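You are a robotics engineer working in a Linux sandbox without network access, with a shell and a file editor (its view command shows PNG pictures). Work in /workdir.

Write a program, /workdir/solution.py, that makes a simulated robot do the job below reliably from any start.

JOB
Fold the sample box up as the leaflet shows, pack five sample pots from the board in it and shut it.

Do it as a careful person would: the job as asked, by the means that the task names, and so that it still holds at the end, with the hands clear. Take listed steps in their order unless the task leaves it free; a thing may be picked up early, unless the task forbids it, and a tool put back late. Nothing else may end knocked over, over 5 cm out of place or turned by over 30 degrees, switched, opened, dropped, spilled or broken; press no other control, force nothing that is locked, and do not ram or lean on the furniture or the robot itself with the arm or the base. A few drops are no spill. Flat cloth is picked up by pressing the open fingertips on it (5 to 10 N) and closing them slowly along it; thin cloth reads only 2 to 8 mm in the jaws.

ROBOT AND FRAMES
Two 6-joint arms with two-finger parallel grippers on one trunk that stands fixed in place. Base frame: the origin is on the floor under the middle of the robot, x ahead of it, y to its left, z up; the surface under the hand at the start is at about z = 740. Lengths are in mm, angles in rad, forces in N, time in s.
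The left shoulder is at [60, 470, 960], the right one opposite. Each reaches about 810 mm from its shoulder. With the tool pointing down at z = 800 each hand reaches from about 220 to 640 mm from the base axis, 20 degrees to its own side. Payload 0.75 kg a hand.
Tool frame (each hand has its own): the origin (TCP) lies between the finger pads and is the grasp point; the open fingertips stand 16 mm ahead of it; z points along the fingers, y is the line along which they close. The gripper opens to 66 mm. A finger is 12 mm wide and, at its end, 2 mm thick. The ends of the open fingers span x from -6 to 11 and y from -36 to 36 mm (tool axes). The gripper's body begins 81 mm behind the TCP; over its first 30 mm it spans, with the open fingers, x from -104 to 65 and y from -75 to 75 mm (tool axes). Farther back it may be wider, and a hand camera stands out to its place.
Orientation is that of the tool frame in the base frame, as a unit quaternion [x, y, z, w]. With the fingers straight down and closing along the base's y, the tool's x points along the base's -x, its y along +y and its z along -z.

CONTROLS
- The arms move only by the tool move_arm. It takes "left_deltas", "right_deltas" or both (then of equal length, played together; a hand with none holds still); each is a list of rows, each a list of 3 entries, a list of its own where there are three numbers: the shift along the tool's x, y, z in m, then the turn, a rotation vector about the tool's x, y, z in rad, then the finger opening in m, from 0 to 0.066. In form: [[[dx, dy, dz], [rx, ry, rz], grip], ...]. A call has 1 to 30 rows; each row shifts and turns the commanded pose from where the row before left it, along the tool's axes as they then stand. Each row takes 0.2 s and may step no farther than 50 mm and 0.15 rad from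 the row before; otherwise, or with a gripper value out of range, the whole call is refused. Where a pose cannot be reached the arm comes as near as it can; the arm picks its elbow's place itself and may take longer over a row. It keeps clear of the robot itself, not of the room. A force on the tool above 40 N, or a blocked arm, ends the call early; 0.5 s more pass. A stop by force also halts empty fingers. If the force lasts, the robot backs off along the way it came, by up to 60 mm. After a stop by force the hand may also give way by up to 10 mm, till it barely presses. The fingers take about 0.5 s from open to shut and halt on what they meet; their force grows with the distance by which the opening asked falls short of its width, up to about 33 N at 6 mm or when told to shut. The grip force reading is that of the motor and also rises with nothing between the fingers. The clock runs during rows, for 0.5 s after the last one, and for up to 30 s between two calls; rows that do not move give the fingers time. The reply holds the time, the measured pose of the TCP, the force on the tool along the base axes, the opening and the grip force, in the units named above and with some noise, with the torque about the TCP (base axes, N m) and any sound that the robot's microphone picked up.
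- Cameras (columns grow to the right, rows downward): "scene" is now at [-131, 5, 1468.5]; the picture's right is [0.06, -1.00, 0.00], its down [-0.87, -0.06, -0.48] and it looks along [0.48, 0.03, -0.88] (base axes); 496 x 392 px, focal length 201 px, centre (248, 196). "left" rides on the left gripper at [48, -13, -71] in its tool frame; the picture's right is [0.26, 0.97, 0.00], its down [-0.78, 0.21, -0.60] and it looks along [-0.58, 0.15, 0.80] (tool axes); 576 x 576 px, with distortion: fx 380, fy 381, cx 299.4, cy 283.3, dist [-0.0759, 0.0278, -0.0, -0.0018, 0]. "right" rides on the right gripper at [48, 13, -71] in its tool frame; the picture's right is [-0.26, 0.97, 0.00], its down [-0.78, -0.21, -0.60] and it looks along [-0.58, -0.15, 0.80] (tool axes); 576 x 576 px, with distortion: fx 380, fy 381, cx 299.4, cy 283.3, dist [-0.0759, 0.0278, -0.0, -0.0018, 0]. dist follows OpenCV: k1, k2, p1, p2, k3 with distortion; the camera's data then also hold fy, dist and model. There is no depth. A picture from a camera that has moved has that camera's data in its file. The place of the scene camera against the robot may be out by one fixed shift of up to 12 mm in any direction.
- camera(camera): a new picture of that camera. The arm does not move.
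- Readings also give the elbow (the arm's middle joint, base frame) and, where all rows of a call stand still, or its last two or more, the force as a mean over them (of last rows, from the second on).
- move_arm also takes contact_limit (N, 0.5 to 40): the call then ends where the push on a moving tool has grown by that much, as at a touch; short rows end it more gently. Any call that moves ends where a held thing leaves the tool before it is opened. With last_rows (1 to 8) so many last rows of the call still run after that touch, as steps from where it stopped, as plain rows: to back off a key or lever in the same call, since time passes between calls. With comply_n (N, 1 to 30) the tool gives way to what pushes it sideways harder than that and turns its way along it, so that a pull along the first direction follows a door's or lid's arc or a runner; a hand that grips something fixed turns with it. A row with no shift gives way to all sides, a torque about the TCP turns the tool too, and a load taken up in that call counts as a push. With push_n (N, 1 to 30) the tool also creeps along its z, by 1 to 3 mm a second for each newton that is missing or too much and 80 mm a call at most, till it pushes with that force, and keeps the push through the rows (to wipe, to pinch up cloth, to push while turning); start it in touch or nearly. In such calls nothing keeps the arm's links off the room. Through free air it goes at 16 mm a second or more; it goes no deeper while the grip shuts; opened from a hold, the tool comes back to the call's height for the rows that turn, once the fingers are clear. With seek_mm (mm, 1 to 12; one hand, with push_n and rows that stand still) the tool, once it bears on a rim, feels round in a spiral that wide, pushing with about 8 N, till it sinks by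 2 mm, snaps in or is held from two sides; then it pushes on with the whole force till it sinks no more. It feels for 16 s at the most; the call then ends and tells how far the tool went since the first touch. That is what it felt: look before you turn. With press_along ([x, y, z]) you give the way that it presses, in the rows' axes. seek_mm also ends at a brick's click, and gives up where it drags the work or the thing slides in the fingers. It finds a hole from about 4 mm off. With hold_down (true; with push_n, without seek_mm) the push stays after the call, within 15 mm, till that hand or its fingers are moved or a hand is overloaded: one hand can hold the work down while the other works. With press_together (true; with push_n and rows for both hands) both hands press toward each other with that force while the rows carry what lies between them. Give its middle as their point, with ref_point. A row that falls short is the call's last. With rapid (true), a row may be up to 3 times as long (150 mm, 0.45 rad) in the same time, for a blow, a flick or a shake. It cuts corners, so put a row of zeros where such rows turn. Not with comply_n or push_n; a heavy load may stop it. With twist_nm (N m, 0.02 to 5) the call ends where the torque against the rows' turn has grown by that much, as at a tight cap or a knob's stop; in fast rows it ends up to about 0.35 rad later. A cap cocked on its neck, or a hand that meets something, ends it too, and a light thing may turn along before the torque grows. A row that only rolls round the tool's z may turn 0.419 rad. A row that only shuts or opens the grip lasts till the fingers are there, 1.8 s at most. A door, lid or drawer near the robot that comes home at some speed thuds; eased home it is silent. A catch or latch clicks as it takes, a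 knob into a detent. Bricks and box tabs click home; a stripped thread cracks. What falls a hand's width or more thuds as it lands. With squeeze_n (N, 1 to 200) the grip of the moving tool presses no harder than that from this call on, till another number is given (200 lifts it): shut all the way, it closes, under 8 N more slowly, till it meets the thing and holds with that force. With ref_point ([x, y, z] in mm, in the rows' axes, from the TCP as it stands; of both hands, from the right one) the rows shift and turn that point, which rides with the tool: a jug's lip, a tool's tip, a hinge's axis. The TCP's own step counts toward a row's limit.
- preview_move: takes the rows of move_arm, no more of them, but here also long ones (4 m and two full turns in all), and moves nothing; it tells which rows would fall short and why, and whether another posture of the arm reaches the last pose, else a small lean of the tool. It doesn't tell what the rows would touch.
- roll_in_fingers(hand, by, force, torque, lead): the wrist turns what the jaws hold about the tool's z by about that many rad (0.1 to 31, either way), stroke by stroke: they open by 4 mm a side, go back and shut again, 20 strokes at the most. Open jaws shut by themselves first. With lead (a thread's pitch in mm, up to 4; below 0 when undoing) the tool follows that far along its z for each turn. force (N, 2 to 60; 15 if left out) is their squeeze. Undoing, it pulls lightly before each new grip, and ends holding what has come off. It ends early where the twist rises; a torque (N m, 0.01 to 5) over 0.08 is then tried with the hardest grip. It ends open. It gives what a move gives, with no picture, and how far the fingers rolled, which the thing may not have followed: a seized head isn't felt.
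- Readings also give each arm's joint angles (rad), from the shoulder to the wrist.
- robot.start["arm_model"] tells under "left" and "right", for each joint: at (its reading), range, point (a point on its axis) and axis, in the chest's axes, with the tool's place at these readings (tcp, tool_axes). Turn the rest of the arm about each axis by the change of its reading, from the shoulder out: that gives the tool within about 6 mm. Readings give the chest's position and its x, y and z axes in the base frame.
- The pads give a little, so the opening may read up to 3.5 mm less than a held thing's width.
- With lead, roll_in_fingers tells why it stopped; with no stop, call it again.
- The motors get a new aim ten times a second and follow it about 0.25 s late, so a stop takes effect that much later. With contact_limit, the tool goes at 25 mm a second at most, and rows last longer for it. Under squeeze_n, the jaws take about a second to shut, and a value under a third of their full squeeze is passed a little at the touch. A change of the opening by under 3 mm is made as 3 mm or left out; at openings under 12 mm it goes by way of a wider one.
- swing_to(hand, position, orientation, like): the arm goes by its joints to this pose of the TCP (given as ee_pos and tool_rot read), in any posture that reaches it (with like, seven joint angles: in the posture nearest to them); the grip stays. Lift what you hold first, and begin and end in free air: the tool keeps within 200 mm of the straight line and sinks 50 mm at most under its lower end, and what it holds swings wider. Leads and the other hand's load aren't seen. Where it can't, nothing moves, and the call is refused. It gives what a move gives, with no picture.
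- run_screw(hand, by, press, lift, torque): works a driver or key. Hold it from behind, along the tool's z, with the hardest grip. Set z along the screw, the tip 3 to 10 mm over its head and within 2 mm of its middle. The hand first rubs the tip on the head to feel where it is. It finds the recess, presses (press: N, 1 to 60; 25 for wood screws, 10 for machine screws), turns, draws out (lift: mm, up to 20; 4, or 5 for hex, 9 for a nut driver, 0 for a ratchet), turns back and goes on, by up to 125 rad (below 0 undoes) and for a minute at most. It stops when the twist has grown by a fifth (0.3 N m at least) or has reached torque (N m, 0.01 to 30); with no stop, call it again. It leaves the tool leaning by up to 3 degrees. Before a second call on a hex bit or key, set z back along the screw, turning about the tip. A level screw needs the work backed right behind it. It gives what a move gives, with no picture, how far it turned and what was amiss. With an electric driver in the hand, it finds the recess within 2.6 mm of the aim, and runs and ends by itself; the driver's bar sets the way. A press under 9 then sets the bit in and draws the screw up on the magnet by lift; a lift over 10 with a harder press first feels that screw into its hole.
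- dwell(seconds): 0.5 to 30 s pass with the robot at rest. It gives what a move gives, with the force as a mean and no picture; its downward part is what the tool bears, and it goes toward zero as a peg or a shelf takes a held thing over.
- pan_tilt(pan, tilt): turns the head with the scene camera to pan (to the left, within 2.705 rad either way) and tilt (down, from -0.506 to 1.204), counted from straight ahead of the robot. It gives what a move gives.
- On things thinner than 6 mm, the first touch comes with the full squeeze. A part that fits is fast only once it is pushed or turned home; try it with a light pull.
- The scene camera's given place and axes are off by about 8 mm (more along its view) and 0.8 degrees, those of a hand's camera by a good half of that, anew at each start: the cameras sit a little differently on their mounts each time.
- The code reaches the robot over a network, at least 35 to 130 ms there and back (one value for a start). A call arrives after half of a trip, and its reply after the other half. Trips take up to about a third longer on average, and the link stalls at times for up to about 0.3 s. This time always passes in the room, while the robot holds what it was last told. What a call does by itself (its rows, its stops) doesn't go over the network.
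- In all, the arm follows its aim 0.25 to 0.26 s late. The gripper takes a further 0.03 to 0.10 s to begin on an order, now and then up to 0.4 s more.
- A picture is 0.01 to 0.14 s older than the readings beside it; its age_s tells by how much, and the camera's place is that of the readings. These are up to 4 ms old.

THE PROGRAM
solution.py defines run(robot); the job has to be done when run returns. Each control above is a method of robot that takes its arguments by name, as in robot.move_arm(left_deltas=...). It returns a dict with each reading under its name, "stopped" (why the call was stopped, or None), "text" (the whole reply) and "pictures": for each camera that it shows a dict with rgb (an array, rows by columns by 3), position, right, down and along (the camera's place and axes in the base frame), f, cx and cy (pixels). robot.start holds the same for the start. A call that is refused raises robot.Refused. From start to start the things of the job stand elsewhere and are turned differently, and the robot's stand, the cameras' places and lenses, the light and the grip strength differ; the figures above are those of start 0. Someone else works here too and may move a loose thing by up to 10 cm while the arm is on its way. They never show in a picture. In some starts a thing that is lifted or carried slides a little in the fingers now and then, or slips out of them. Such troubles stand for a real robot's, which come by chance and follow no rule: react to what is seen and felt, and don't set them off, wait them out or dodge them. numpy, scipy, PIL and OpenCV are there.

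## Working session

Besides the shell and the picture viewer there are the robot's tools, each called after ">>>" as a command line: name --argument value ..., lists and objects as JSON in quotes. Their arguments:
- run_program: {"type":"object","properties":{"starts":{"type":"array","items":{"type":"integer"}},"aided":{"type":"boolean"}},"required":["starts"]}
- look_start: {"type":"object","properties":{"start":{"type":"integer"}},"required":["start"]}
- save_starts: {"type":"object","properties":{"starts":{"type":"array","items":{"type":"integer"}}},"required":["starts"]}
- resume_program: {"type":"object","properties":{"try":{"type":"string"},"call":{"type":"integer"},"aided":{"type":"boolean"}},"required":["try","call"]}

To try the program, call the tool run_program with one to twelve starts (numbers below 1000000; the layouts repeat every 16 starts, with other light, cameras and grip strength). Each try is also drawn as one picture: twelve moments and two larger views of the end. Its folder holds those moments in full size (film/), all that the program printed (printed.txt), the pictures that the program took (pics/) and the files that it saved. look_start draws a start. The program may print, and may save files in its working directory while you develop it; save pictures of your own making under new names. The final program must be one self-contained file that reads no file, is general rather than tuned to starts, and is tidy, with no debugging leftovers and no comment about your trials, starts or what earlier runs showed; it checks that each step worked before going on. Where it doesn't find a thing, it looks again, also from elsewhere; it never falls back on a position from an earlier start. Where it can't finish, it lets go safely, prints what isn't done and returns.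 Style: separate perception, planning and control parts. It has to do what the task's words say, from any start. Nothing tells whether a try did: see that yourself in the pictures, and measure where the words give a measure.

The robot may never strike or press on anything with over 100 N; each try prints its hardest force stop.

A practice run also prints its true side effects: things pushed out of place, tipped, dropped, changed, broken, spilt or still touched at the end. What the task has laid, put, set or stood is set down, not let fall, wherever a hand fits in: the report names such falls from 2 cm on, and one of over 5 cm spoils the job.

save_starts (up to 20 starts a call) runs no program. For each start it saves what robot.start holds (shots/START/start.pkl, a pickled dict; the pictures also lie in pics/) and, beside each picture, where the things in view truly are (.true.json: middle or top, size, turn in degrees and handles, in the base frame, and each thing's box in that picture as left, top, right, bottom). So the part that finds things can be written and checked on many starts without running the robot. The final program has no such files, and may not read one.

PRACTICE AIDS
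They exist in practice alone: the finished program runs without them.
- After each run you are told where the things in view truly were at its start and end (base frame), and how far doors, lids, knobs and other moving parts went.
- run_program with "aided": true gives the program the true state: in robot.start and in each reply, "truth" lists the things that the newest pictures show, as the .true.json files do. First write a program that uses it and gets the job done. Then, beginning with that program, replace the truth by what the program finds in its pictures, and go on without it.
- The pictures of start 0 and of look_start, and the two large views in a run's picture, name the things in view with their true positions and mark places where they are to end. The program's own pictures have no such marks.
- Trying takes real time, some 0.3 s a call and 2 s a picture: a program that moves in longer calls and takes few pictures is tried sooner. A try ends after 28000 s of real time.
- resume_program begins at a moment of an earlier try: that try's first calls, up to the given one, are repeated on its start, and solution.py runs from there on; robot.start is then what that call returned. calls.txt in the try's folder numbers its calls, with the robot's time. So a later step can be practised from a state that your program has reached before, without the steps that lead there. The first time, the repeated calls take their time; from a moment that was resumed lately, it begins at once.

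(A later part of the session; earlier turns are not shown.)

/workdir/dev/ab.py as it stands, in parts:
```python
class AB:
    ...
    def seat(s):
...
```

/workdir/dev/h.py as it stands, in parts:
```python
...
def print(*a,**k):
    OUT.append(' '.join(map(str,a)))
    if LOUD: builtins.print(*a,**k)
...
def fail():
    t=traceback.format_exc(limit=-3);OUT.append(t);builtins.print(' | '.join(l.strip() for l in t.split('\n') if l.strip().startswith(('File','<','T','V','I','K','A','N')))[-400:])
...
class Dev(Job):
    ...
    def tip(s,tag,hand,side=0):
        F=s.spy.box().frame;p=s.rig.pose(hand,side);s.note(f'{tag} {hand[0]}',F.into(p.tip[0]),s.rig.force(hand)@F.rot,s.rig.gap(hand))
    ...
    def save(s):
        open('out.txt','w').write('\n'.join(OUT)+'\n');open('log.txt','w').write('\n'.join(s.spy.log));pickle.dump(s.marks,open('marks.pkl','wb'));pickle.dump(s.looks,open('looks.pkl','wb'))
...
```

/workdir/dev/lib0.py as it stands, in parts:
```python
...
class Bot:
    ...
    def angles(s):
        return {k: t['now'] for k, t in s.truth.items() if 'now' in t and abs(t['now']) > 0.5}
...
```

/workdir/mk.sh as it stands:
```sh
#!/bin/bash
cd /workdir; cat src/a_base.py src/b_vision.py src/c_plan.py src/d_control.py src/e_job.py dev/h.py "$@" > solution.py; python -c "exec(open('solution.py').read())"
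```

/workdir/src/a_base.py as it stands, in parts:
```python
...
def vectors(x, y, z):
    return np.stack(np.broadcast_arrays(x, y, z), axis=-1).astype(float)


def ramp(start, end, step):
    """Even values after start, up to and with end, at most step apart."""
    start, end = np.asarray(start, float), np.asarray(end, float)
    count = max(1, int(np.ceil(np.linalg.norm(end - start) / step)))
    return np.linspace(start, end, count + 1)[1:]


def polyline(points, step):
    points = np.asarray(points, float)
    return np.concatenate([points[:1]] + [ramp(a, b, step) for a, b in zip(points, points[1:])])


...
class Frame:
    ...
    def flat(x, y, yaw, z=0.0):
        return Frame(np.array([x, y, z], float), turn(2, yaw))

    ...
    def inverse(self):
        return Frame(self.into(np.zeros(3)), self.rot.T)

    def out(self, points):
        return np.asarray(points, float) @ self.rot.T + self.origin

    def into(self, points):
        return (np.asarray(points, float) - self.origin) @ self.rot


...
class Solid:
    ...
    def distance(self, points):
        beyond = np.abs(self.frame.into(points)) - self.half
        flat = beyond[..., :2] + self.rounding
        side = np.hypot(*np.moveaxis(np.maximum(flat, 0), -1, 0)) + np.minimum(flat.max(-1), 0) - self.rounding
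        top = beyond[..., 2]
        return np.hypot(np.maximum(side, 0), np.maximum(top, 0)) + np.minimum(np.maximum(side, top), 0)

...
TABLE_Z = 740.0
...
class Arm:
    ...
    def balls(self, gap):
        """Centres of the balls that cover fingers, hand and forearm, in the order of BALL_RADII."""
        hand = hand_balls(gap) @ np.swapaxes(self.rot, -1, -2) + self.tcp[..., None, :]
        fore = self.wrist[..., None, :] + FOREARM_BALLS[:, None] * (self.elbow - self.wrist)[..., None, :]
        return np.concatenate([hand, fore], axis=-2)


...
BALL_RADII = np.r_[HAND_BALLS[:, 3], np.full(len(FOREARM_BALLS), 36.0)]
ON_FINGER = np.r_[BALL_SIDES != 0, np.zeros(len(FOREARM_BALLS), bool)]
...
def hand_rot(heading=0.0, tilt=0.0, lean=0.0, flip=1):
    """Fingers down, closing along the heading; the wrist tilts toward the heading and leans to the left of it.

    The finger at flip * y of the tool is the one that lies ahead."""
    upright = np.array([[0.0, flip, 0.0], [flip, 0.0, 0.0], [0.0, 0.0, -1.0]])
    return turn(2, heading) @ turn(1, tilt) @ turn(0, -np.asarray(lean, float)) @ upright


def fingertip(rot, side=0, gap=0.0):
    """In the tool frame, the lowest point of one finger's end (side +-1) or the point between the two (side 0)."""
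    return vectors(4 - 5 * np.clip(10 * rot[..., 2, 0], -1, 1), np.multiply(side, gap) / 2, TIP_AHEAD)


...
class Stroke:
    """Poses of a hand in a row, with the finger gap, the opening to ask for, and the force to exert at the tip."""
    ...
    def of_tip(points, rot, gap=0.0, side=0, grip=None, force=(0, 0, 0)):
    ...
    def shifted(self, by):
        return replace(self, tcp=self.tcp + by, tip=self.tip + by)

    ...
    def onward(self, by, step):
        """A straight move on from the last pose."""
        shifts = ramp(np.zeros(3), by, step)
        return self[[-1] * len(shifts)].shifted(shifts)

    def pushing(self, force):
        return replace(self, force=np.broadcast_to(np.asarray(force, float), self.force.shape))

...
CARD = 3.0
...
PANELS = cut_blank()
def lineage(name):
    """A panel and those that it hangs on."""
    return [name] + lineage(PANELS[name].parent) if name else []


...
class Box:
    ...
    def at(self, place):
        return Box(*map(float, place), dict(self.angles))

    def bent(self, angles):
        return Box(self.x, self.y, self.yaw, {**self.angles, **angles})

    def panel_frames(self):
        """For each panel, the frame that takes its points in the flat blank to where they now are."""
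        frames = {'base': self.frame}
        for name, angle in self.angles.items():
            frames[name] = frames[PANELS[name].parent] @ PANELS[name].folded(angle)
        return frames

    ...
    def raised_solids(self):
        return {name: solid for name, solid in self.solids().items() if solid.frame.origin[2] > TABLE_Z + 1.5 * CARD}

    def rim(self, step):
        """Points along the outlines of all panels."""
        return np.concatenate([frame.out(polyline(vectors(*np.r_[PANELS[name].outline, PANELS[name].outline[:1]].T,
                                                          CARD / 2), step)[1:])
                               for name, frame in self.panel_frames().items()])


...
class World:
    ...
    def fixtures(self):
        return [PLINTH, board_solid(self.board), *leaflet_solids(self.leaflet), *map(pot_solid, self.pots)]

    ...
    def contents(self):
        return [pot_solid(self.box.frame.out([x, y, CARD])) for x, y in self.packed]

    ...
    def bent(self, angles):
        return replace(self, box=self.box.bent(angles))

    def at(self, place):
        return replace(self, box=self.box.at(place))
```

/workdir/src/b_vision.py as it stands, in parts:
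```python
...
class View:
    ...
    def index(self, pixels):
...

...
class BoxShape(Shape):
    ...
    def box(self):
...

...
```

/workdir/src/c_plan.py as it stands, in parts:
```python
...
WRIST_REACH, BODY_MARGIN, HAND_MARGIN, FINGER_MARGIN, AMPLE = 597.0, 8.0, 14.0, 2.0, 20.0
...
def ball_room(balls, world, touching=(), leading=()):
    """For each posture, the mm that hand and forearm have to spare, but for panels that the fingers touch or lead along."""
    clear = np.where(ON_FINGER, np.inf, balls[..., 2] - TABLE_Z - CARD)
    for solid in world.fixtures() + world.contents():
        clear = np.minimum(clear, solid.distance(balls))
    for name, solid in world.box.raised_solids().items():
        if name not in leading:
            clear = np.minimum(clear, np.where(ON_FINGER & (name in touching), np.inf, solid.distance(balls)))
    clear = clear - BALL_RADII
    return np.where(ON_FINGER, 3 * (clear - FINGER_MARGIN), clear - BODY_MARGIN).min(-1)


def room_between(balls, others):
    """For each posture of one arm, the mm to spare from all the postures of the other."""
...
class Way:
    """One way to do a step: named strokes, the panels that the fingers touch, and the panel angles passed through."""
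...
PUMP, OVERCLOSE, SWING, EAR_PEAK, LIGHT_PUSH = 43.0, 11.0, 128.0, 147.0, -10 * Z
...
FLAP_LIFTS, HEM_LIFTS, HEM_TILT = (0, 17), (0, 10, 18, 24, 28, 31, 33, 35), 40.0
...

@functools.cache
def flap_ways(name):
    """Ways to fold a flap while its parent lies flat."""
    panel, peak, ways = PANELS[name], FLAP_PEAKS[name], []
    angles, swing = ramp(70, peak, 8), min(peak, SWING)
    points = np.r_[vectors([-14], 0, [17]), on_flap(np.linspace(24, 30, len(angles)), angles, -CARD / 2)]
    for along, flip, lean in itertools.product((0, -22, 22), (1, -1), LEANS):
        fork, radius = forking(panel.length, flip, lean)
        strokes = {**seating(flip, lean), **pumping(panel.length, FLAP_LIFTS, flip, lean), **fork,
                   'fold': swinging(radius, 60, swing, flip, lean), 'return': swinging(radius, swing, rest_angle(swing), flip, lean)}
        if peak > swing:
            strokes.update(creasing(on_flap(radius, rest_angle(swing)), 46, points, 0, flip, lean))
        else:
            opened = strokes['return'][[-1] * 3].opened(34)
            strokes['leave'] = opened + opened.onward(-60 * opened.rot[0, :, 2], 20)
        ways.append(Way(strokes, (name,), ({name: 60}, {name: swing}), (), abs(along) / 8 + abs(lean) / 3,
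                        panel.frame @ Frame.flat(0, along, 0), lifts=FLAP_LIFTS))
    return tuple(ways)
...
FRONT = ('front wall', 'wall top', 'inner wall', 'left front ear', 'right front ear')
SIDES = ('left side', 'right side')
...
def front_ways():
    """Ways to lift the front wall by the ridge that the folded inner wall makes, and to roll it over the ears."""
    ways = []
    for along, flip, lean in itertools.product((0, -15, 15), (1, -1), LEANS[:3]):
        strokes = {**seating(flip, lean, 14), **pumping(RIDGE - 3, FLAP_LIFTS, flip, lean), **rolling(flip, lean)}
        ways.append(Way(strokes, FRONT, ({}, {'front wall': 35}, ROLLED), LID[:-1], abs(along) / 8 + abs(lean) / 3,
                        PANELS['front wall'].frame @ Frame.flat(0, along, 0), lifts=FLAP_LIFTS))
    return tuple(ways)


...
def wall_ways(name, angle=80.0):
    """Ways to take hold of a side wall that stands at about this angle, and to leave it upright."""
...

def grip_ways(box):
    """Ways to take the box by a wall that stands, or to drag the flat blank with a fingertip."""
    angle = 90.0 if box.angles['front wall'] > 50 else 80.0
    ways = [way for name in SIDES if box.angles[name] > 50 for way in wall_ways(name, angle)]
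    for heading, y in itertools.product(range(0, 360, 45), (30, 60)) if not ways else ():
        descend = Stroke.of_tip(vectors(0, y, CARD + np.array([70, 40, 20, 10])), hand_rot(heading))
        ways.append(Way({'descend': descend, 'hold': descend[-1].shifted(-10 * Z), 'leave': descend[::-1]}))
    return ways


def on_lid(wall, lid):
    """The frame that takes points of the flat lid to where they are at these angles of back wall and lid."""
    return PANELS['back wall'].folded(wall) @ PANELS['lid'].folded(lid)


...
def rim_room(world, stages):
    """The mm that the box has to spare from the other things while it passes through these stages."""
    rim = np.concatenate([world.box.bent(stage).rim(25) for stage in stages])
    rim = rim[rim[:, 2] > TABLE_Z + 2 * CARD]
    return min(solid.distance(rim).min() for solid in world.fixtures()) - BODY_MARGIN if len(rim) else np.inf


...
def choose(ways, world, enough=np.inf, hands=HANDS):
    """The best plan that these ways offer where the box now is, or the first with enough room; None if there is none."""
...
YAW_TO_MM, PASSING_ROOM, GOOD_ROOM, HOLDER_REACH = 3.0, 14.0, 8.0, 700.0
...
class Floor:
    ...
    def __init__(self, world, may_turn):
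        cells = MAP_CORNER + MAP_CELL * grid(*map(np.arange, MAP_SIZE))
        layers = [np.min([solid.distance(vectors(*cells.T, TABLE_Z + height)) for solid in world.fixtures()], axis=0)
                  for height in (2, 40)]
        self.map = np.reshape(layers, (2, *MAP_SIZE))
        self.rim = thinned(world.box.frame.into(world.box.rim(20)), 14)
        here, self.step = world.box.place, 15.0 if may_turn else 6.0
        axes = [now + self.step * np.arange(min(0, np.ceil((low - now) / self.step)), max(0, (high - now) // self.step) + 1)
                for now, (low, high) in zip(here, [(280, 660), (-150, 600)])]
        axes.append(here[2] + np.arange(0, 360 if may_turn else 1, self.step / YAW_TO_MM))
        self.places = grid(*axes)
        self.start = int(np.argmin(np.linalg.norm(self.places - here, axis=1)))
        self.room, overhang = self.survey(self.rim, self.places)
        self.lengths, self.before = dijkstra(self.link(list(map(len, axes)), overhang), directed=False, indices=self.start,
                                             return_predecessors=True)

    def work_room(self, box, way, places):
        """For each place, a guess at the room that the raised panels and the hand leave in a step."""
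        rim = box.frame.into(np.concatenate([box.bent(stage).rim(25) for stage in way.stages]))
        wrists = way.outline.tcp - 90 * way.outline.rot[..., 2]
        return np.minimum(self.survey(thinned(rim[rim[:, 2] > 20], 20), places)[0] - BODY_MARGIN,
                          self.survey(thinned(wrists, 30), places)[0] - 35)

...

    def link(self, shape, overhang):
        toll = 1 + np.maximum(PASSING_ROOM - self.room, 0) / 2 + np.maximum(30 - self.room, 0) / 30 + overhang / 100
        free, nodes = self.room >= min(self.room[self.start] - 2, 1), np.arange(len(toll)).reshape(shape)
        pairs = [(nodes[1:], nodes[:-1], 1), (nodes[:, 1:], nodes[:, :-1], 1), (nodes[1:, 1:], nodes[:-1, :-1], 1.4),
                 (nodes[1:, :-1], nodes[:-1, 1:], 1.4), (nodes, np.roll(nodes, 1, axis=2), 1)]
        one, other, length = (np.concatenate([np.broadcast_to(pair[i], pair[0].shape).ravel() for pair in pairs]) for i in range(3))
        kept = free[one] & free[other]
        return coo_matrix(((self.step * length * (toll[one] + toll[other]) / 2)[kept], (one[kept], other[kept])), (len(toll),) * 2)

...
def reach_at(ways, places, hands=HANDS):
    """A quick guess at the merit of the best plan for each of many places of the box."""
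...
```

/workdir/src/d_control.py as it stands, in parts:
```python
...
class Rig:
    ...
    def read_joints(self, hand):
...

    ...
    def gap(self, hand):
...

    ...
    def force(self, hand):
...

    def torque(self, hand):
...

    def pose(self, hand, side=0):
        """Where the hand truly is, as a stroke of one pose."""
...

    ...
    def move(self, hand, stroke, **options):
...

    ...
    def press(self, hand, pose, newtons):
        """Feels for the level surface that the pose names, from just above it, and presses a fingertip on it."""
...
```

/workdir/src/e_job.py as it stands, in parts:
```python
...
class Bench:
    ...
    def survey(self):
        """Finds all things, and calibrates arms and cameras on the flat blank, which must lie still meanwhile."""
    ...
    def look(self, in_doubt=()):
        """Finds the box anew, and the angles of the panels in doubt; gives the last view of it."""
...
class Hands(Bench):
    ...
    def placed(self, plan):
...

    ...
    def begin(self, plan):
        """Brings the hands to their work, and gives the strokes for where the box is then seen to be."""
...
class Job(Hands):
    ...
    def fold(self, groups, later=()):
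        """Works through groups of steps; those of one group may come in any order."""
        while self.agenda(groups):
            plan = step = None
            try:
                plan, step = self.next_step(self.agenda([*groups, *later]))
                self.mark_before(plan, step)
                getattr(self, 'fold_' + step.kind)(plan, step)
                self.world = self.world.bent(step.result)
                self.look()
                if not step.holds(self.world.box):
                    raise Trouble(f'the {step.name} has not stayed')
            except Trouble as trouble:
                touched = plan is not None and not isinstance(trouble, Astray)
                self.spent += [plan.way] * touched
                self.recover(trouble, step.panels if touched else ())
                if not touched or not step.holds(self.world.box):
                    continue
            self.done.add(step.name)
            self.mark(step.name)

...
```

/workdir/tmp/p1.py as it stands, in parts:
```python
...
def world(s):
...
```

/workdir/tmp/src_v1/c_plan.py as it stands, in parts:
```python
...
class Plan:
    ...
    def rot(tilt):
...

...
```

```bash
cd /workdir; for s in 1 12; do echo "#### $s"; grep -v "fit\|plan" runs/086_start$s/out.txt | cut -c1-130 | head -150; done
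```

```text
#### 1
   views 5 | 315,136,-98 
   views 9 | 315,136,-98 
   survey 0.9 0.7 | 315,136,-98 
== survey call 36 t 94 315,136,-98 
   station [395.7 206.1 -98. ] | 315,136,-98 
== before left side call 48 t 122 398,205,-101 
   seat -2.0 | 398,205,-101 
   rock 52.2 46.2 40.5 | 398,205,-101 LS:41
   rock 45.0 43.5 36.5 | 398,205,-101 LS:60
   the flap is no 2.1 | 398,203,-101 LS:58
   the flap has l 1.7 | 400,203,-100 LS:128
   peak | 398,205,-100 LS:145 LFE:-20 LBE:-20
== left side call 83 t 204 394,201,-100 LS:86 LFE:-5 LBE:-5
== before right side call 83 t 204 394,201,-100 
   seat -1.5 | 394,201,-100 
   rock 56.6 45.6 40.5 | 394,201,-100 RS:41
   rock 44.3 42.9 36.5 | 395,204,-100 RS:62
   the flap is no 1.9 | 396,202,-100 RS:59
   the flap has l 1.7 | 396,202,-101 RS:128
   peak | 395,201,-100 RS:143 RFE:-14 RBE:-14
== right side call 118 t 285 394,204,-100 RS:84 RFE:0 RBE:0
== before right back ear call 118 t 285 394,204,-100 
   the ear has no 2.7 | 395,199,-101 RS:89 RBE:62
   the ear has no 2.1 | 398,204,-102 RS:91 RBE:112
   the ear has no 2.3 | 390,202,-99 RS:83 RBE:142
== right back ear call 141 t 350 384,200,-100 RBE:84
== before left back ear call 141 t 350 384,200,-100 
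   the ear has no 2.1 | 385,201,-100 LS:89 LBE:54
   the ear has no 2.1 | 379,196,-100 LBE:108
   the ear has no 2.3 | 374,196,-100 LS:83 LBE:145
== left back ear call 163 t 407 375,196,-99 LBE:86
== before left front ear call 163 t 407 375,196,-99 
   the ear has no 2.1 | 376,200,-99 LS:89 LFE:55
   the ear has no 2.5 | 376,197,-98 LFE:104
   the ear has no 2.3 | 372,195,-98 LS:85 LFE:144
== left front ear call 185 t 468 372,195,-99 LS:83 LFE:85
   station [518.7 178.4 -93.9] | 372,195,-99 
   the wall is no 1.7 | 373,196,-99 RS:80
== before right front ear call 195 t 499 522,181,-94 RS:85
   the ear has no 2.3 | 524,173,-97 RS:88 RFE:50
   the ear has no 2.1 | 533,170,-103 RFE:100
   the ear has no 3.4 | 530,175,-103 RS:81 RFE:146
== right front ear call 218 t 560 531,176,-102 RS:78 RFE:86
   station [ 528.3  158.5 -102. ] | 531,176,-102 
   the wall is no 1.7 | 531,176,-102 
== before wall top call 229 t 590 531,161,-102 RS:85
   seat -1.5 | 532,160,-102 
   rock 54.9 50.5 45.8 | 531,160,-102 WT:25 IW:16
   rock 50.9 49.6 40.8 | 532,160,-102 WT:27 IW:28
   rock 49.4 47.3 39.0 | 531,160,-102 WT:24 IW:36
   rock 46.5 44.5 37.2 | 530,161,-102 WT:21 IW:47
   rock 43.1 38.2 35.7 | 530,160,-102 WT:19 IW:60
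   the fingers do 5.5 | 529,161,-102 WT:21 IW:69
   hem 4.2 | 526,162,-102 WT:86 IW:53
   hem 4.0 | 524,162,-102 WT:90 IW:49
== wall top call 281 t 715 528,161,-101 WT:51 IW:41
== before left side upright call 281 t 715 528,161,-101 
   the wall is no 1.7 | 528,160,-102 LS:80
== left side upright call 290 t 736 530,158,-101 LS:86
== before right side upright call 290 t 736 530,158,-101 
   the wall is no 1.7 | 530,157,-101 RS:79
== right side upright call 299 t 758 530,156,-101 RS:85
   station [ 408.3  227.1 -165.9] | 530,156,-101 
   the wall is no 1.7 | 530,157,-101 LS:80
== before front wall call 310 t 797 409,221,-165 LS:86
   seat -2.5 | 409,221,-165 
   rock 53.6 48.5 41.7 | 409,221,-165 RFE:90 FW:39 WT:82 IW:37 LFE:87
   rock 46.4 44.1 37.7 | 409,222,-165 RFE:86 FW:60 WT:67 IW:39
   stood | 409,222,-165 RFE:92 FW:89 WT:50 LFE:91
   rolled | 409,222,-165 RS:89 WT:83 IW:63
   squeezed 8.4 | 410,221,-165 RFE:90 WT:70 IW:110 LFE:90
   sheared 8.9 | 409,222,-165 FW:90 WT:78 IW:103
   SOUND 341 ['heard: click, click'] ['heard']
   sheared 8.9 | 409,222,-165 WT:80 IW:100
   sheared 8.9 | 410,222,-165 
== front wall call 350 t 897 410,222,-165 LS:89
   station [ 618.5   86.6 -295.4] | 410,222,-165 
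   the wall is no 1.9 | 408,223,-166 
== before left lid wing call 363 t 938 618,91,65 
   seat -1.5 | 618,91,65 
   rock 43.5 38.2 30.8 | 618,90,65 LLW:40
   rock 37.2 36.5 27.4 | 619,90,65 LLW:60
   the flap is no 2.1 | 621,91,65 LLW:58
   the flap has l 1.7 | 619,87,65 LLW:128
   peak | 618,87,66 LLW:172
== left lid wing call 400 t 1027 619,89,65 LLW:102
== before right lid wing call 400 t 1027 619,89,65 
   seat -1.5 | 619,89,65 
   rock 45.8 29.8 30.8 | 619,90,65 
   rock 45.4 29.8 30.8 | 620,89,65 
   rock 45.2 28.7 30.8 | 620,89,65 
   rock 45.0 30.2 30.8 | 620,90,65 
   rock 44.6 31.5 30.8 | 620,90,65 
   TROUBLE the edge keeps slipping off the finger | 620,89,65 
   found 3.0 | 620,89,65 
== before lid flap call 447 t 1143 620,89,65 
   seat -2.5 | 620,89,65 
   rock 37.6 29.1 29.7 | 617,89,65 
   rock 38.4 37.0 29.7 | 618,88,65 LF:40
   rock 37.4 37.2 26.3 | 619,88,65 LF:56
   the flap is no 2.1 | 621,86,65 
   the flap has l 1.7 | 618,92,66 LF:114
== lid flap call 480 t 1226 622,93,66 LF:66
   station [ 306.6  177.8 -359.3] | 622,93,66 
   the wall is no 1.9 | 620,89,66 
== before right lid wing' call 492 t 1258 306,170,1 
   seat -1.5 | 306,170,1 
   rock 48.5 36.9 30.8 | 305,166,3 RLW:40
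   rock 37.6 36.5 27.4 | 304,165,3 RLW:59
   the flap is no 0.0 | 297,163,6 RLW:26
   TROUBLE the flap is not between the fingers | 297,163,6 
   found 27.0 | 297,163,6 
   station [ 323.9  146.1 -359.3] | 297,163,6 
   station [ 323.9  146.1 -359.3] | 297,163,6 
Traceback (most recent call last):
  File "solution.py", line 2399, in fold
  File "solution.py", line 2465, in next_step
    raise Trouble(f'the {agenda[0][0].name} cannot be reached')
<run_path>.Trouble: the right lid wing cannot be reached

During handling of the above exception, another exception occurred:

Traceback (most recent call last):
  File "solution.py", line 2603, in run
    try: j.work();j.stand_clear()
         ~~~~~~^^
  File "solution.py", line 2591, in work
    s.fold(FOLDING,CLOSING)
    ~~~~~~^^^^^^^^^^^^^^^^^
  File "solution.py", line 2408, in fold
AttributeError: 'NoneType' object has no attribute 'way'

#### 12
   views 5 | 336,204,-102 
   views 9 | 336,204,-102 
   survey 0.8 0.4 | 336,204,-102 
== survey call 37 t 97 336,204,-102 
== before left side call 37 t 97 336,204,-102 
   seat -2.5 | 336,204,-102 
   rock 52.2 46.0 40.5 | 337,206,-101 LS:41
   rock 48.0 43.5 36.5 | 337,204,-101 LS:60
   the flap is no 2.0 | 338,200,-101 LS:57
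   the flap has l 1.8 | 339,201,-101 LS:128
   peak | 338,202,-101 LS:146 LFE:-23 LBE:-23
== left side call 70 t 177 335,199,-101 LS:86 LFE:-7 LBE:-7
   station [ 477.7  261.4 -110.8] | 335,199,-101 
   the wall is no 1.8 | 334,202,-101 LS:80
== before right side call 80 t 204 487,256,-111 LS:86
   seat -1.5 | 487,256,-111 
   rock 54.5 45.5 40.5 | 487,256,-111 RS:40
   rock 44.8 44.5 36.5 | 488,257,-111 RS:57
   the flap is no 2.0 | 490,258,-111 
   the flap has l 1.8 | 490,255,-111 RS:128
   peak | 489,255,-111 RS:143 RFE:-15 RBE:-16
== right side call 115 t 280 489,261,-111 RS:85 RFE:-0 RBE:-1
== before right front ear call 115 t 280 489,261,-111 
   the ear has no 2.2 | 490,255,-113 RS:87 RFE:52
   the ear has no 2.0 | 491,259,-114 RFE:108
   the ear has no 5.0 | 493,264,-114 RS:75 RFE:145
== right front ear call 137 t 338 498,260,-113 RFE:86
== before left front ear call 137 t 338 498,260,-113 
   the ear has no 2.2 | 502,266,-112 LS:90 LFE:52
   the ear has no 2.2 | 496,266,-112 LFE:110
   the ear has no 2.2 | 488,266,-112 LS:83 LFE:148
== left front ear call 159 t 398 483,265,-113 LS:71 LFE:87
== before right back ear call 159 t 398 483,265,-113 
   the ear has no 3.2 | 484,258,-113 RS:92 RBE:63
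   the ear has no 2.0 | 488,267,-115 RS:87 RBE:112
   the ear has no 2.2 | 485,270,-114 RS:84 RBE:146
== right back ear call 182 t 464 481,267,-116 RBE:86
== before left back ear call 182 t 464 481,267,-116 
   the ear has no 2.0 | 480,268,-115 LS:91 LBE:58
   the ear has no 2.0 | 477,260,-113 LS:89 LBE:112
   the ear has no 2.2 | 473,262,-114 LS:82 LBE:147
== left back ear call 205 t 529 477,262,-113 LS:80 LBE:87
== before wall top call 205 t 529 477,262,-113 
   seat -2.0 | 477,262,-113 
   rock 56.0 50.5 45.8 | 476,262,-113 WT:25 IW:16
   rock 50.8 49.2 40.8 | 478,261,-113 WT:28 IW:27
   rock 47.8 45.2 39.0 | 476,262,-113 WT:23 IW:41
   rock 44.5 40.5 37.2 | 474,263,-113 WT:20 IW:55
   the fingers do 6.5 | 475,263,-113 WT:25 IW:63
   hem 3.8 | 472,263,-113 WT:85 IW:53
   hem 4.0 | 471,263,-113 WT:90 IW:48
== wall top call 250 t 634 476,261,-113 WT:51 IW:37
== before left side upright call 250 t 634 476,261,-113 
   the wall is no 1.8 | 476,260,-113 
== left side upright call 259 t 656 477,259,-112 LS:86
== before right side upright call 259 t 656 477,259,-112 
   the wall is no 2.0 | 480,262,-113 RS:80
== right side upright call 267 t 671 482,263,-113 RS:85
   station [ 459.6  327.1 -152.6] | 482,263,-113 
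   the wall is no 1.8 | 482,264,-113 LS:80
== before front wall call 277 t 698 466,320,-153 LS:86
   seat -2.5 | 465,319,-153 
   rock 53.0 48.5 41.7 | 465,319,-153 RFE:89 FW:39 WT:83 IW:35
   rock 46.5 45.0 37.7 | 465,319,-153 RFE:86 FW:57 WT:66 IW:37
   stood | 467,318,-153 RFE:89 FW:86 WT:51 LFE:89
   rolled | 468,318,-154 RS:89 RFE:91 FW:90 WT:88 IW:59 LS:89 LFE:91
   squeezed 8.5 | 466,318,-153 RFE:90 WT:71 IW:109 LFE:90
   sheared 9.0 | 465,318,-153 WT:79 IW:102
   SOUND 308 ['heard: click, click'] ['heard']
   sheared 8.8 | 465,318,-153 WT:81 IW:99
   sheared 8.8 | 464,318,-153 
== front wall call 317 t 798 465,318,-153 
   station [ 337.3  502.3 -157.6] | 465,318,-153 
   the wall is no 2.0 | 463,315,-151 
== before lid flap call 328 t 825 344,496,-158 
   seat -1.5 | 344,496,-158 
   rock 46.0 28.0 29.7 | 346,493,-158 
   rock 46.2 29.0 29.7 | 347,494,-158 
   rock 46.5 28.2 29.7 | 347,494,-158 
   rock 46.2 27.5 29.7 | 347,494,-158 
   rock 46.5 29.5 29.7 | 348,494,-158 LF:2
   TROUBLE the edge keeps slipping off the finger | 346,496,-158 
   found 6.0 | 347,496,-158 
== before lid flap' call 372 t 937 347,496,-158 
   seat -1.0 | 347,496,-158 
   rock 46.0 28.0 29.7 | 347,496,-158 LF:10
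   rock 39.8 38.0 29.7 | 347,499,-158 LF:49
   rock 36.0 34.8 26.3 | 347,499,-158 LF:65
   the flap is no 2.0 | 349,494,-158 LF:59
   the flap has l 2.0 | 350,492,-158 LF:116
== lid flap call 407 t 1024 349,492,-158 LF:68
== before right lid wing call 407 t 1024 349,492,-158 
   seat -4.0 | 349,492,-158 
   rock 48.5 30.2 30.8 | 348,492,-158 
   rock 43.8 30.0 30.8 | 352,501,-155 
   rock 43.5 30.2 30.8 | 356,510,-153 
   rock 47.5 30.8 30.8 | 359,518,-150 
   rock 48.0 30.0 30.8 | 359,518,-150 
   TROUBLE the edge keeps slipping off the finger | 359,518,-150 
   found 3.0 | 359,518,-150 
== before right lid wing' call 446 t 1120 359,518,-150 
   seat -2.0 | 359,518,-150 
   rock 43.8 38.0 30.8 | 359,516,-151 RLW:40
   rock 37.2 36.0 27.4 | 361,518,-151 RLW:60
   the flap is no 2.2 | 363,520,-151 RLW:56
   the flap has l 2.0 | 362,516,-151 RLW:127
   peak | 360,514,-151 RLW:168
== right lid wing call 480 t 1204 363,518,-150 RLW:99
   station [292.9 192.1 -84.1] | 363,518,-150 
   the wall is no 2.0 | 359,515,-149 
== before left lid wing call 491 t 1230 304,192,-84 
   seat -2.0 | 304,192,-84 
   rock 42.5 38.0 30.8 | 304,193,-84 LLW:40
   rock 37.8 37.0 27.4 | 305,192,-84 LLW:58
   the flap is no 2.2 | 306,193,-84 
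   the flap has l 2.0 | 308,193,-83 LLW:127
   peak | 307,197,-84 LLW:170
== left lid wing call 525 t 1312 306,192,-84 LLW:101
== before back wall call 525 t 1312 306,192,-84 
   the wing is no 2.2 | 306,193,-84 LLW:90
   the wing has l 2.2 | 305,196,-83 WT:85 IW:94 LID:15 LF:58
== back wall call 541 t 1362 305,195,-83 BW:38 LID:2
   stock 5 0 | 305,195,-83 
   station [345.7 152.  -18.2] | 305,195,-83 
   the wall is no 2.0 | 306,198,-84 
== before pots call 557 t 1397 352,151,-19 
  carry left [458. -50. 749.] [406. 164. 743.] 10 lean 34.0
   pot [-0.  -2.6  0. ] | 352,151,-19 
   the pot is not 40.5 | 352,151,-19 
   the pot has sl 40.5 | 352,151,-19 
   stands [2.  4.2 0. ] | 352,151,-19 
== pot call 570 t 1421 352,151,-19 
  carry right [ 412. -121.  749.] [270.   0. 740.] 19 lean 0.0
   pot [1.6 0.6 0. ] | 352,151,-19 
   the pot is not 39.5 | 352,151,-19 
   the pot has sl 39.5 | 352,151,-19 
   stands [0.  0.7 0. ] | 352,151,-19 
== pot' call 582 t 1449 352,151,-19 
  carry left [270.   1. 740.] [308. 194. 743.] 17 lean 12.0
   pot [-1.6 -1.8  0. ] | 352,151,-19 
   the pot is not 39.0 | 352,151,-19 
   the pot has sl 39.0 | 352,151,-19 
   stands [2.2 3.2 0. ] | 352,151,-19 
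== pot'' call 596 t 1477 352,151,-19 
  carry right [547. -57. 749.] [270.   0. 740.] 13 lean 24.0
   pot [3.6 0.4 0. ] | 352,151,-19 
   the pot is not 39.0 | 352,151,-19 
   the pot has sl 39.0 | 352,151,-19 
   stands [-5.7 -0.3  0. ] | 352,151,-19 
== pot''' call 608 t 1506 352,151,-19 
```

```bash
cd /workdir; cp -r src tmp/src_v7; python - <<'E'
import re
def sub(f,a,b,n=1):
    s=open(f).read(); assert s.count(a)>=1,(f,a); open(f,'w').write(s.replace(a,b) if n==0 else s.replace(a,b,n))
A,B,C,D,J=['src/%s.py'%n for n in('a_base','b_vision','c_plan','d_control','e_job')]
sub(A,'''    def rim(self, step):
        """Points along the outlines of all panels."""
        return np.concatenate([frame.out(polyline(vectors(*np.r_[PANELS[name].outline, PANELS[name].outline[:1]].T,
                                                          CARD / 2), step)[1:])
                               for name, frame in self.panel_frames().items()])
''','''    def rim(self, step, hung_on=('base',)):
        """Points along the outlines of these panels and of all that hang on them."""
        rims = [frame.out(polyline(vectors(*np.r_[PANELS[name].outline, PANELS[name].outline[:1]].T, CARD / 2), step)[1:])
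                for name, frame in self.panel_frames().items() if set(lineage(name)) & set(hung_on)]
        return np.concatenate([np.empty((0, 3)), *rims])
''')
sub(C,'''    """The mm that the box has to spare from the other things while it passes through these stages."""
    rim = np.concatenate([world.box.bent(stage).rim(25) for stage in stages])
''','''    """The mm that the moving panels have to spare from the other things while they pass through these stages."""
    rim = np.concatenate([world.box.bent(stage).rim(25, stage) for stage in stages])
''')
sub(C,'''        rim = box.frame.into(np.concatenate([box.bent(stage).rim(25) for stage in way.stages]))
''','''        rim = box.frame.into(np.concatenate([box.bent(stage).rim(25, stage) for stage in way.stages]))
''')
sub(C,'''    clear = np.where(ON_FINGER, np.inf, balls[..., 2] - TABLE_Z - CARD)
    for solid in world.fixtures() + world.contents():
        clear = np.minimum(clear, solid.distance(balls))
    for name, solid in world.box.raised_solids().items():
        if name not in leading:
            clear = np.minimum(clear, np.where(ON_FINGER & (name in touching), np.inf, solid.distance(balls)))
    clear = clear - BALL_RADII
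    return np.where(ON_FINGER, 3 * (clear - FINGER_MARGIN), clear - BODY_MARGIN).min(-1)
''','''    clear = np.where(ON_FINGER, np.inf, balls[..., 2] - TABLE_Z - CARD)
    for solid in world.fixtures():
        clear = np.minimum(clear, solid.distance(balls))
    near = np.full_like(clear, np.inf)
    for name, solid in [*world.box.raised_solids().items(), *enumerate(world.contents())]:
        if name not in leading:
            near = np.minimum(near, np.where(ON_FINGER & (name in touching), np.inf, solid.distance(balls)))
    clear, near = clear - BALL_RADII, near - BALL_RADII
    return np.where(ON_FINGER, 3 * (np.minimum(clear, near) - FINGER_MARGIN),
                    np.minimum(clear - BODY_MARGIN, 3 * (near - 2 * FINGER_MARGIN))).min(-1)
''')
sub(C,'''                        PANELS['front wall'].frame @ Frame.flat(0, along, 0), lifts=FLAP_LIFTS))''','''                        PANELS['front wall'].frame @ Frame.flat(0, along, 0), FRONT, lifts=FLAP_LIFTS))''')
E
cat tmp/p3.py; cat tmp/w1.py
```

```text
exec(open('tmp/p1.py').read().split("if __name__")[0])
def simulate(s,verbose=True):
    w=world(s);todo=[list(g) for g in FOLDING+CLOSING];out=[];t0=time.time();moved=False
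    while todo:
        plans=[(choose(st.ways,w,AMPLE-5),st) for st in todo[0]]
        ok=[(p,st) for p,st in plans if p and (p.merit>=GOOD_ROOM or moved)]
        if ok:
            p,st=max(ok,key=lambda e:e[0].merit);w=w.bent(st.result);todo[0].remove(st);moved=False
            out.append(f"{''.join(x[0] for x in st.name.split()).upper()}{p.hand[0]}{p.merit:.0f}")
            if not todo[0]: todo.pop(0)
            continue
        if moved: out.append('STUCK');break
        path=plan_station(w,todo);moved=True
        if path is None: out.append('NOSTATION '+todo[0][0].name);break
        legs=''
        while len(path)>1:
            p,part=plan_slide(w,path)
            if not p: legs+='X';break
            legs+=p.hand[0];w=w.at(part[-1]);path=path[len(part)-1:]
        out.append(f"->({w.box.x:.0f},{w.box.y:.0f},{wrap(w.box.yaw):.0f}){legs}")
    print(s,' '.join(out),f'{time.time()-t0:.0f}s',flush=True)
if __name__=='__main__':
    for s in eval(sys.argv[1]): simulate(s)
exec(open('tmp/why.py').read())
def mark(run,name):
    m=pickle.load(open(f'/workdir/runs/{run}/marks.pkl','rb'));return loads(m[name][2])[0]
def rows(way,hand,w):
    F=w.box.frame@way.frame
    for n,s in way.strokes.items():
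        p=s.placed(F);q=solve_arm(hand,p.tcp,p.rot);jr=joint_room(hand,q);i=jr.argmin()
        print('   ',n,round(jr.min()),i,np.round(q[i],2).tolist())
```

```bash
cd /workdir; cat > ed.py <<'E'
def sub(f,a,b,n=1):
    f={'A':'src/a_base.py','B':'src/b_vision.py','C':'src/c_plan.py','D':'src/d_control.py','J':'src/e_job.py','H':'dev/h.py'}.get(f,f)
    s=open(f).read(); assert s.count(a)>=1,(f,a); assert n==0 or s.count(a)==1,('many',f,a); open(f,'w').write(s.replace(a,b))
def between(f,a,b,new):
    f={'A':'src/a_base.py','B':'src/b_vision.py','C':'src/c_plan.py','D':'src/d_control.py','J':'src/e_job.py','H':'dev/h.py'}.get(f,f)
    s=open(f).read(); assert s.count(a)==1,(f,a,s.count(a)); i=s.index(a); j=s.index(b,i+1); open(f,'w').write(s[:i]+new+s[j:])
E
python - <<'E'
from ed import *
between('C','def grip_ways(box):','def on_lid(','''@functools.cache
def drag_ways():
    """Ways to drag the flat blank with a fingertip."""
    ways = []
    for heading, y in itertools.product(range(0, 360, 45), (30, 60)):
        descend = Stroke.of_tip(vectors(0, y, CARD + np.array([70, 40, 20, 10])), hand_rot(heading))
        ways.append(Way({'descend': descend, 'hold': descend[-1].shifted(-10 * Z), 'leave': descend[::-1]}))
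    return tuple(ways)


def grip_ways(box):
    """Ways to move the box: by a side wall if one stands."""
    angle = 90.0 if box.angles['front wall'] > 50 else 80.0
    return sum((wall_ways(name, angle) for name in SIDES if box.angles[name] > 50), ()) or drag_ways()


''')
sub('C','''        self.lengths, self.before = dijkstra(self.link(list(map(len, axes)), overhang), directed=False, indices=self.start,
                                             return_predecessors=True)
''','''        toll = (1 + np.maximum(PASSING_ROOM - self.room, 0) / 2 + np.maximum(30 - self.room, 0) / 30 + overhang / 100
                + np.maximum(GOOD_ROOM - reach_at(grip_ways(world.box), self.places), 0))
        self.lengths, self.before = dijkstra(self.link(list(map(len, axes)), toll), directed=False, indices=self.start,
                                             return_predecessors=True)
''')
sub('C','''    def link(self, shape, overhang):
        toll = 1 + np.maximum(PASSING_ROOM - self.room, 0) / 2 + np.maximum(30 - self.room, 0) / 30 + overhang / 100
''','''    def link(self, shape, toll):
''')
sub('J','''                self.spent += [plan.way] * touched
''','''                if touched:
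                    self.spent.append(plan.way)
''')
E
cat > dev/x8.py <<'E'
def run(robot):
    j=Dev(robot);rig=j.rig;j.quiet=True
    try:
        j.survey()
        for name in ('left side','right lid wing','lid flap','right side','left lid wing'):
            plan=choose(flap_ways(name),j.world,AMPLE-5)
            if not plan or plan.merit<2: continue
            hand=plan.hand;L=PANELS[name].length
            r0=plan.way.strokes['seat'].rot[0];flip=int(np.sign(r0[0,1]));lean=float(np.round(np.degrees(np.arcsin(-r0[1,2]))))
            j.world=j.world.at(j.world.box.place)
            st=j.begin(plan);F=j.world.box.frame@plan.way.frame;ax=F.rot[:,1];t0=j.spy.box().frame@plan.way.frame
            print('##',name,hand,'flip',flip,'lean',lean,'merit',round(plan.merit))
            def ang(): return round(j.spy.truth[name]['now'],1)
            def tips(): return [F.into(rig.pose(hand,s).tip[0]) for s in (flip,-flip)]
            rig.move(hand,st['descend']);seat=lambda t:Stroke.of_tip(vectors(-61,0,0),hand_rot(0,t,lean,flip),66,-flip,force=-14*Z).placed(F)
            rig.press(hand,seat(-5.5),14);log=[]
            for t in (-5.5,-4.5,-3.5,-2.5,-1.5,-.5,.5):
                rig.move(hand,seat(t));i,o=tips();log.append((t,o[2],i[2]-3,rig.torque(hand)@ax,rig.force(hand)[2]))
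            log=np.array(log)
            for k,n,d in ((1,'zo',2),(2,'zi',2),(3,'T',2),(4,'F',0)): print('   ',n,' '.join(f'{v:6.{d}f}' for v in log[:,k]))
            a,b=log[1,1],log[-2,2];bias=-np.degrees((b-a)/60);print('    bias',round(bias,2))
            rig.calibration[hand].shift=rig.calibration[hand].shift-Z*b;rig.servo[hand].aim=rig.read_joints(hand)
            def trial(c,sq=11,push=20):
                now=j.spy.box().frame@plan.way.frame;Fn=F@t0.inverse()@now;x0=now.origin
                g0=L+5;gaps=np.r_[66,ramp(66,g0,5),[g0]*3];tl=-np.degrees(np.arcsin((3-c)/gaps))+bias
                pinch=Stroke.of_tip(vectors(5,0,3),hand_rot(0,tl,lean,flip),gaps,flip,np.where(gaps>g0,gaps,g0-9),-push*Z).placed(Fn)
                rock=Stroke.of_tip(vectors(5,0,3),hand_rot(0,tl[-1]+np.array([.3,.6,1,1.5,2.2,3.2,5,8,8]),lean,flip),g0,flip,g0-9,-push*Z).placed(Fn)
                rig.move(hand,pinch[[0,0]].pushing(0).shifted(4*Z)+pinch[[0,0]]+pinch,squeeze_n=sq);g1=rig.gap(hand)-g0
                rig.move(hand,rock);g2=rig.gap(hand)-g0;an=ang();f=rig.force(hand)[2]
                rig.move(hand,replace(rock[[6,4,4]],grip=np.array([g0-9,g0+3,66.])).pushing(LIGHT_PUSH)+pinch[[0,0]].pushing(0).shifted(4*Z))
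                print(f'    c {c:4.1f} sq {sq} P {push}: gap {g1:5.1f} {g2:5.1f} ang {an:4.1f} F {f:3.0f} moved {(F.rot.T@((j.spy.box().frame@plan.way.frame).origin-x0))[0]:4.1f}')
            for c in (.6,1.0,1.4,1.8,.2,-.2,-.6): trial(c)
            trial(1.4,7);trial(1.4,16)
            now=rig.pose(hand);rig.move(hand,now.onward(70*Z,20));j.look()
    except Exception: fail()
    finally: j.save()
E
./mk.sh dev/x8.py; (python tmp/p3.py "range(0,16,2)" > tmp/p3a.txt 2>&1 &) ; echo ok
```

```text
ok
```

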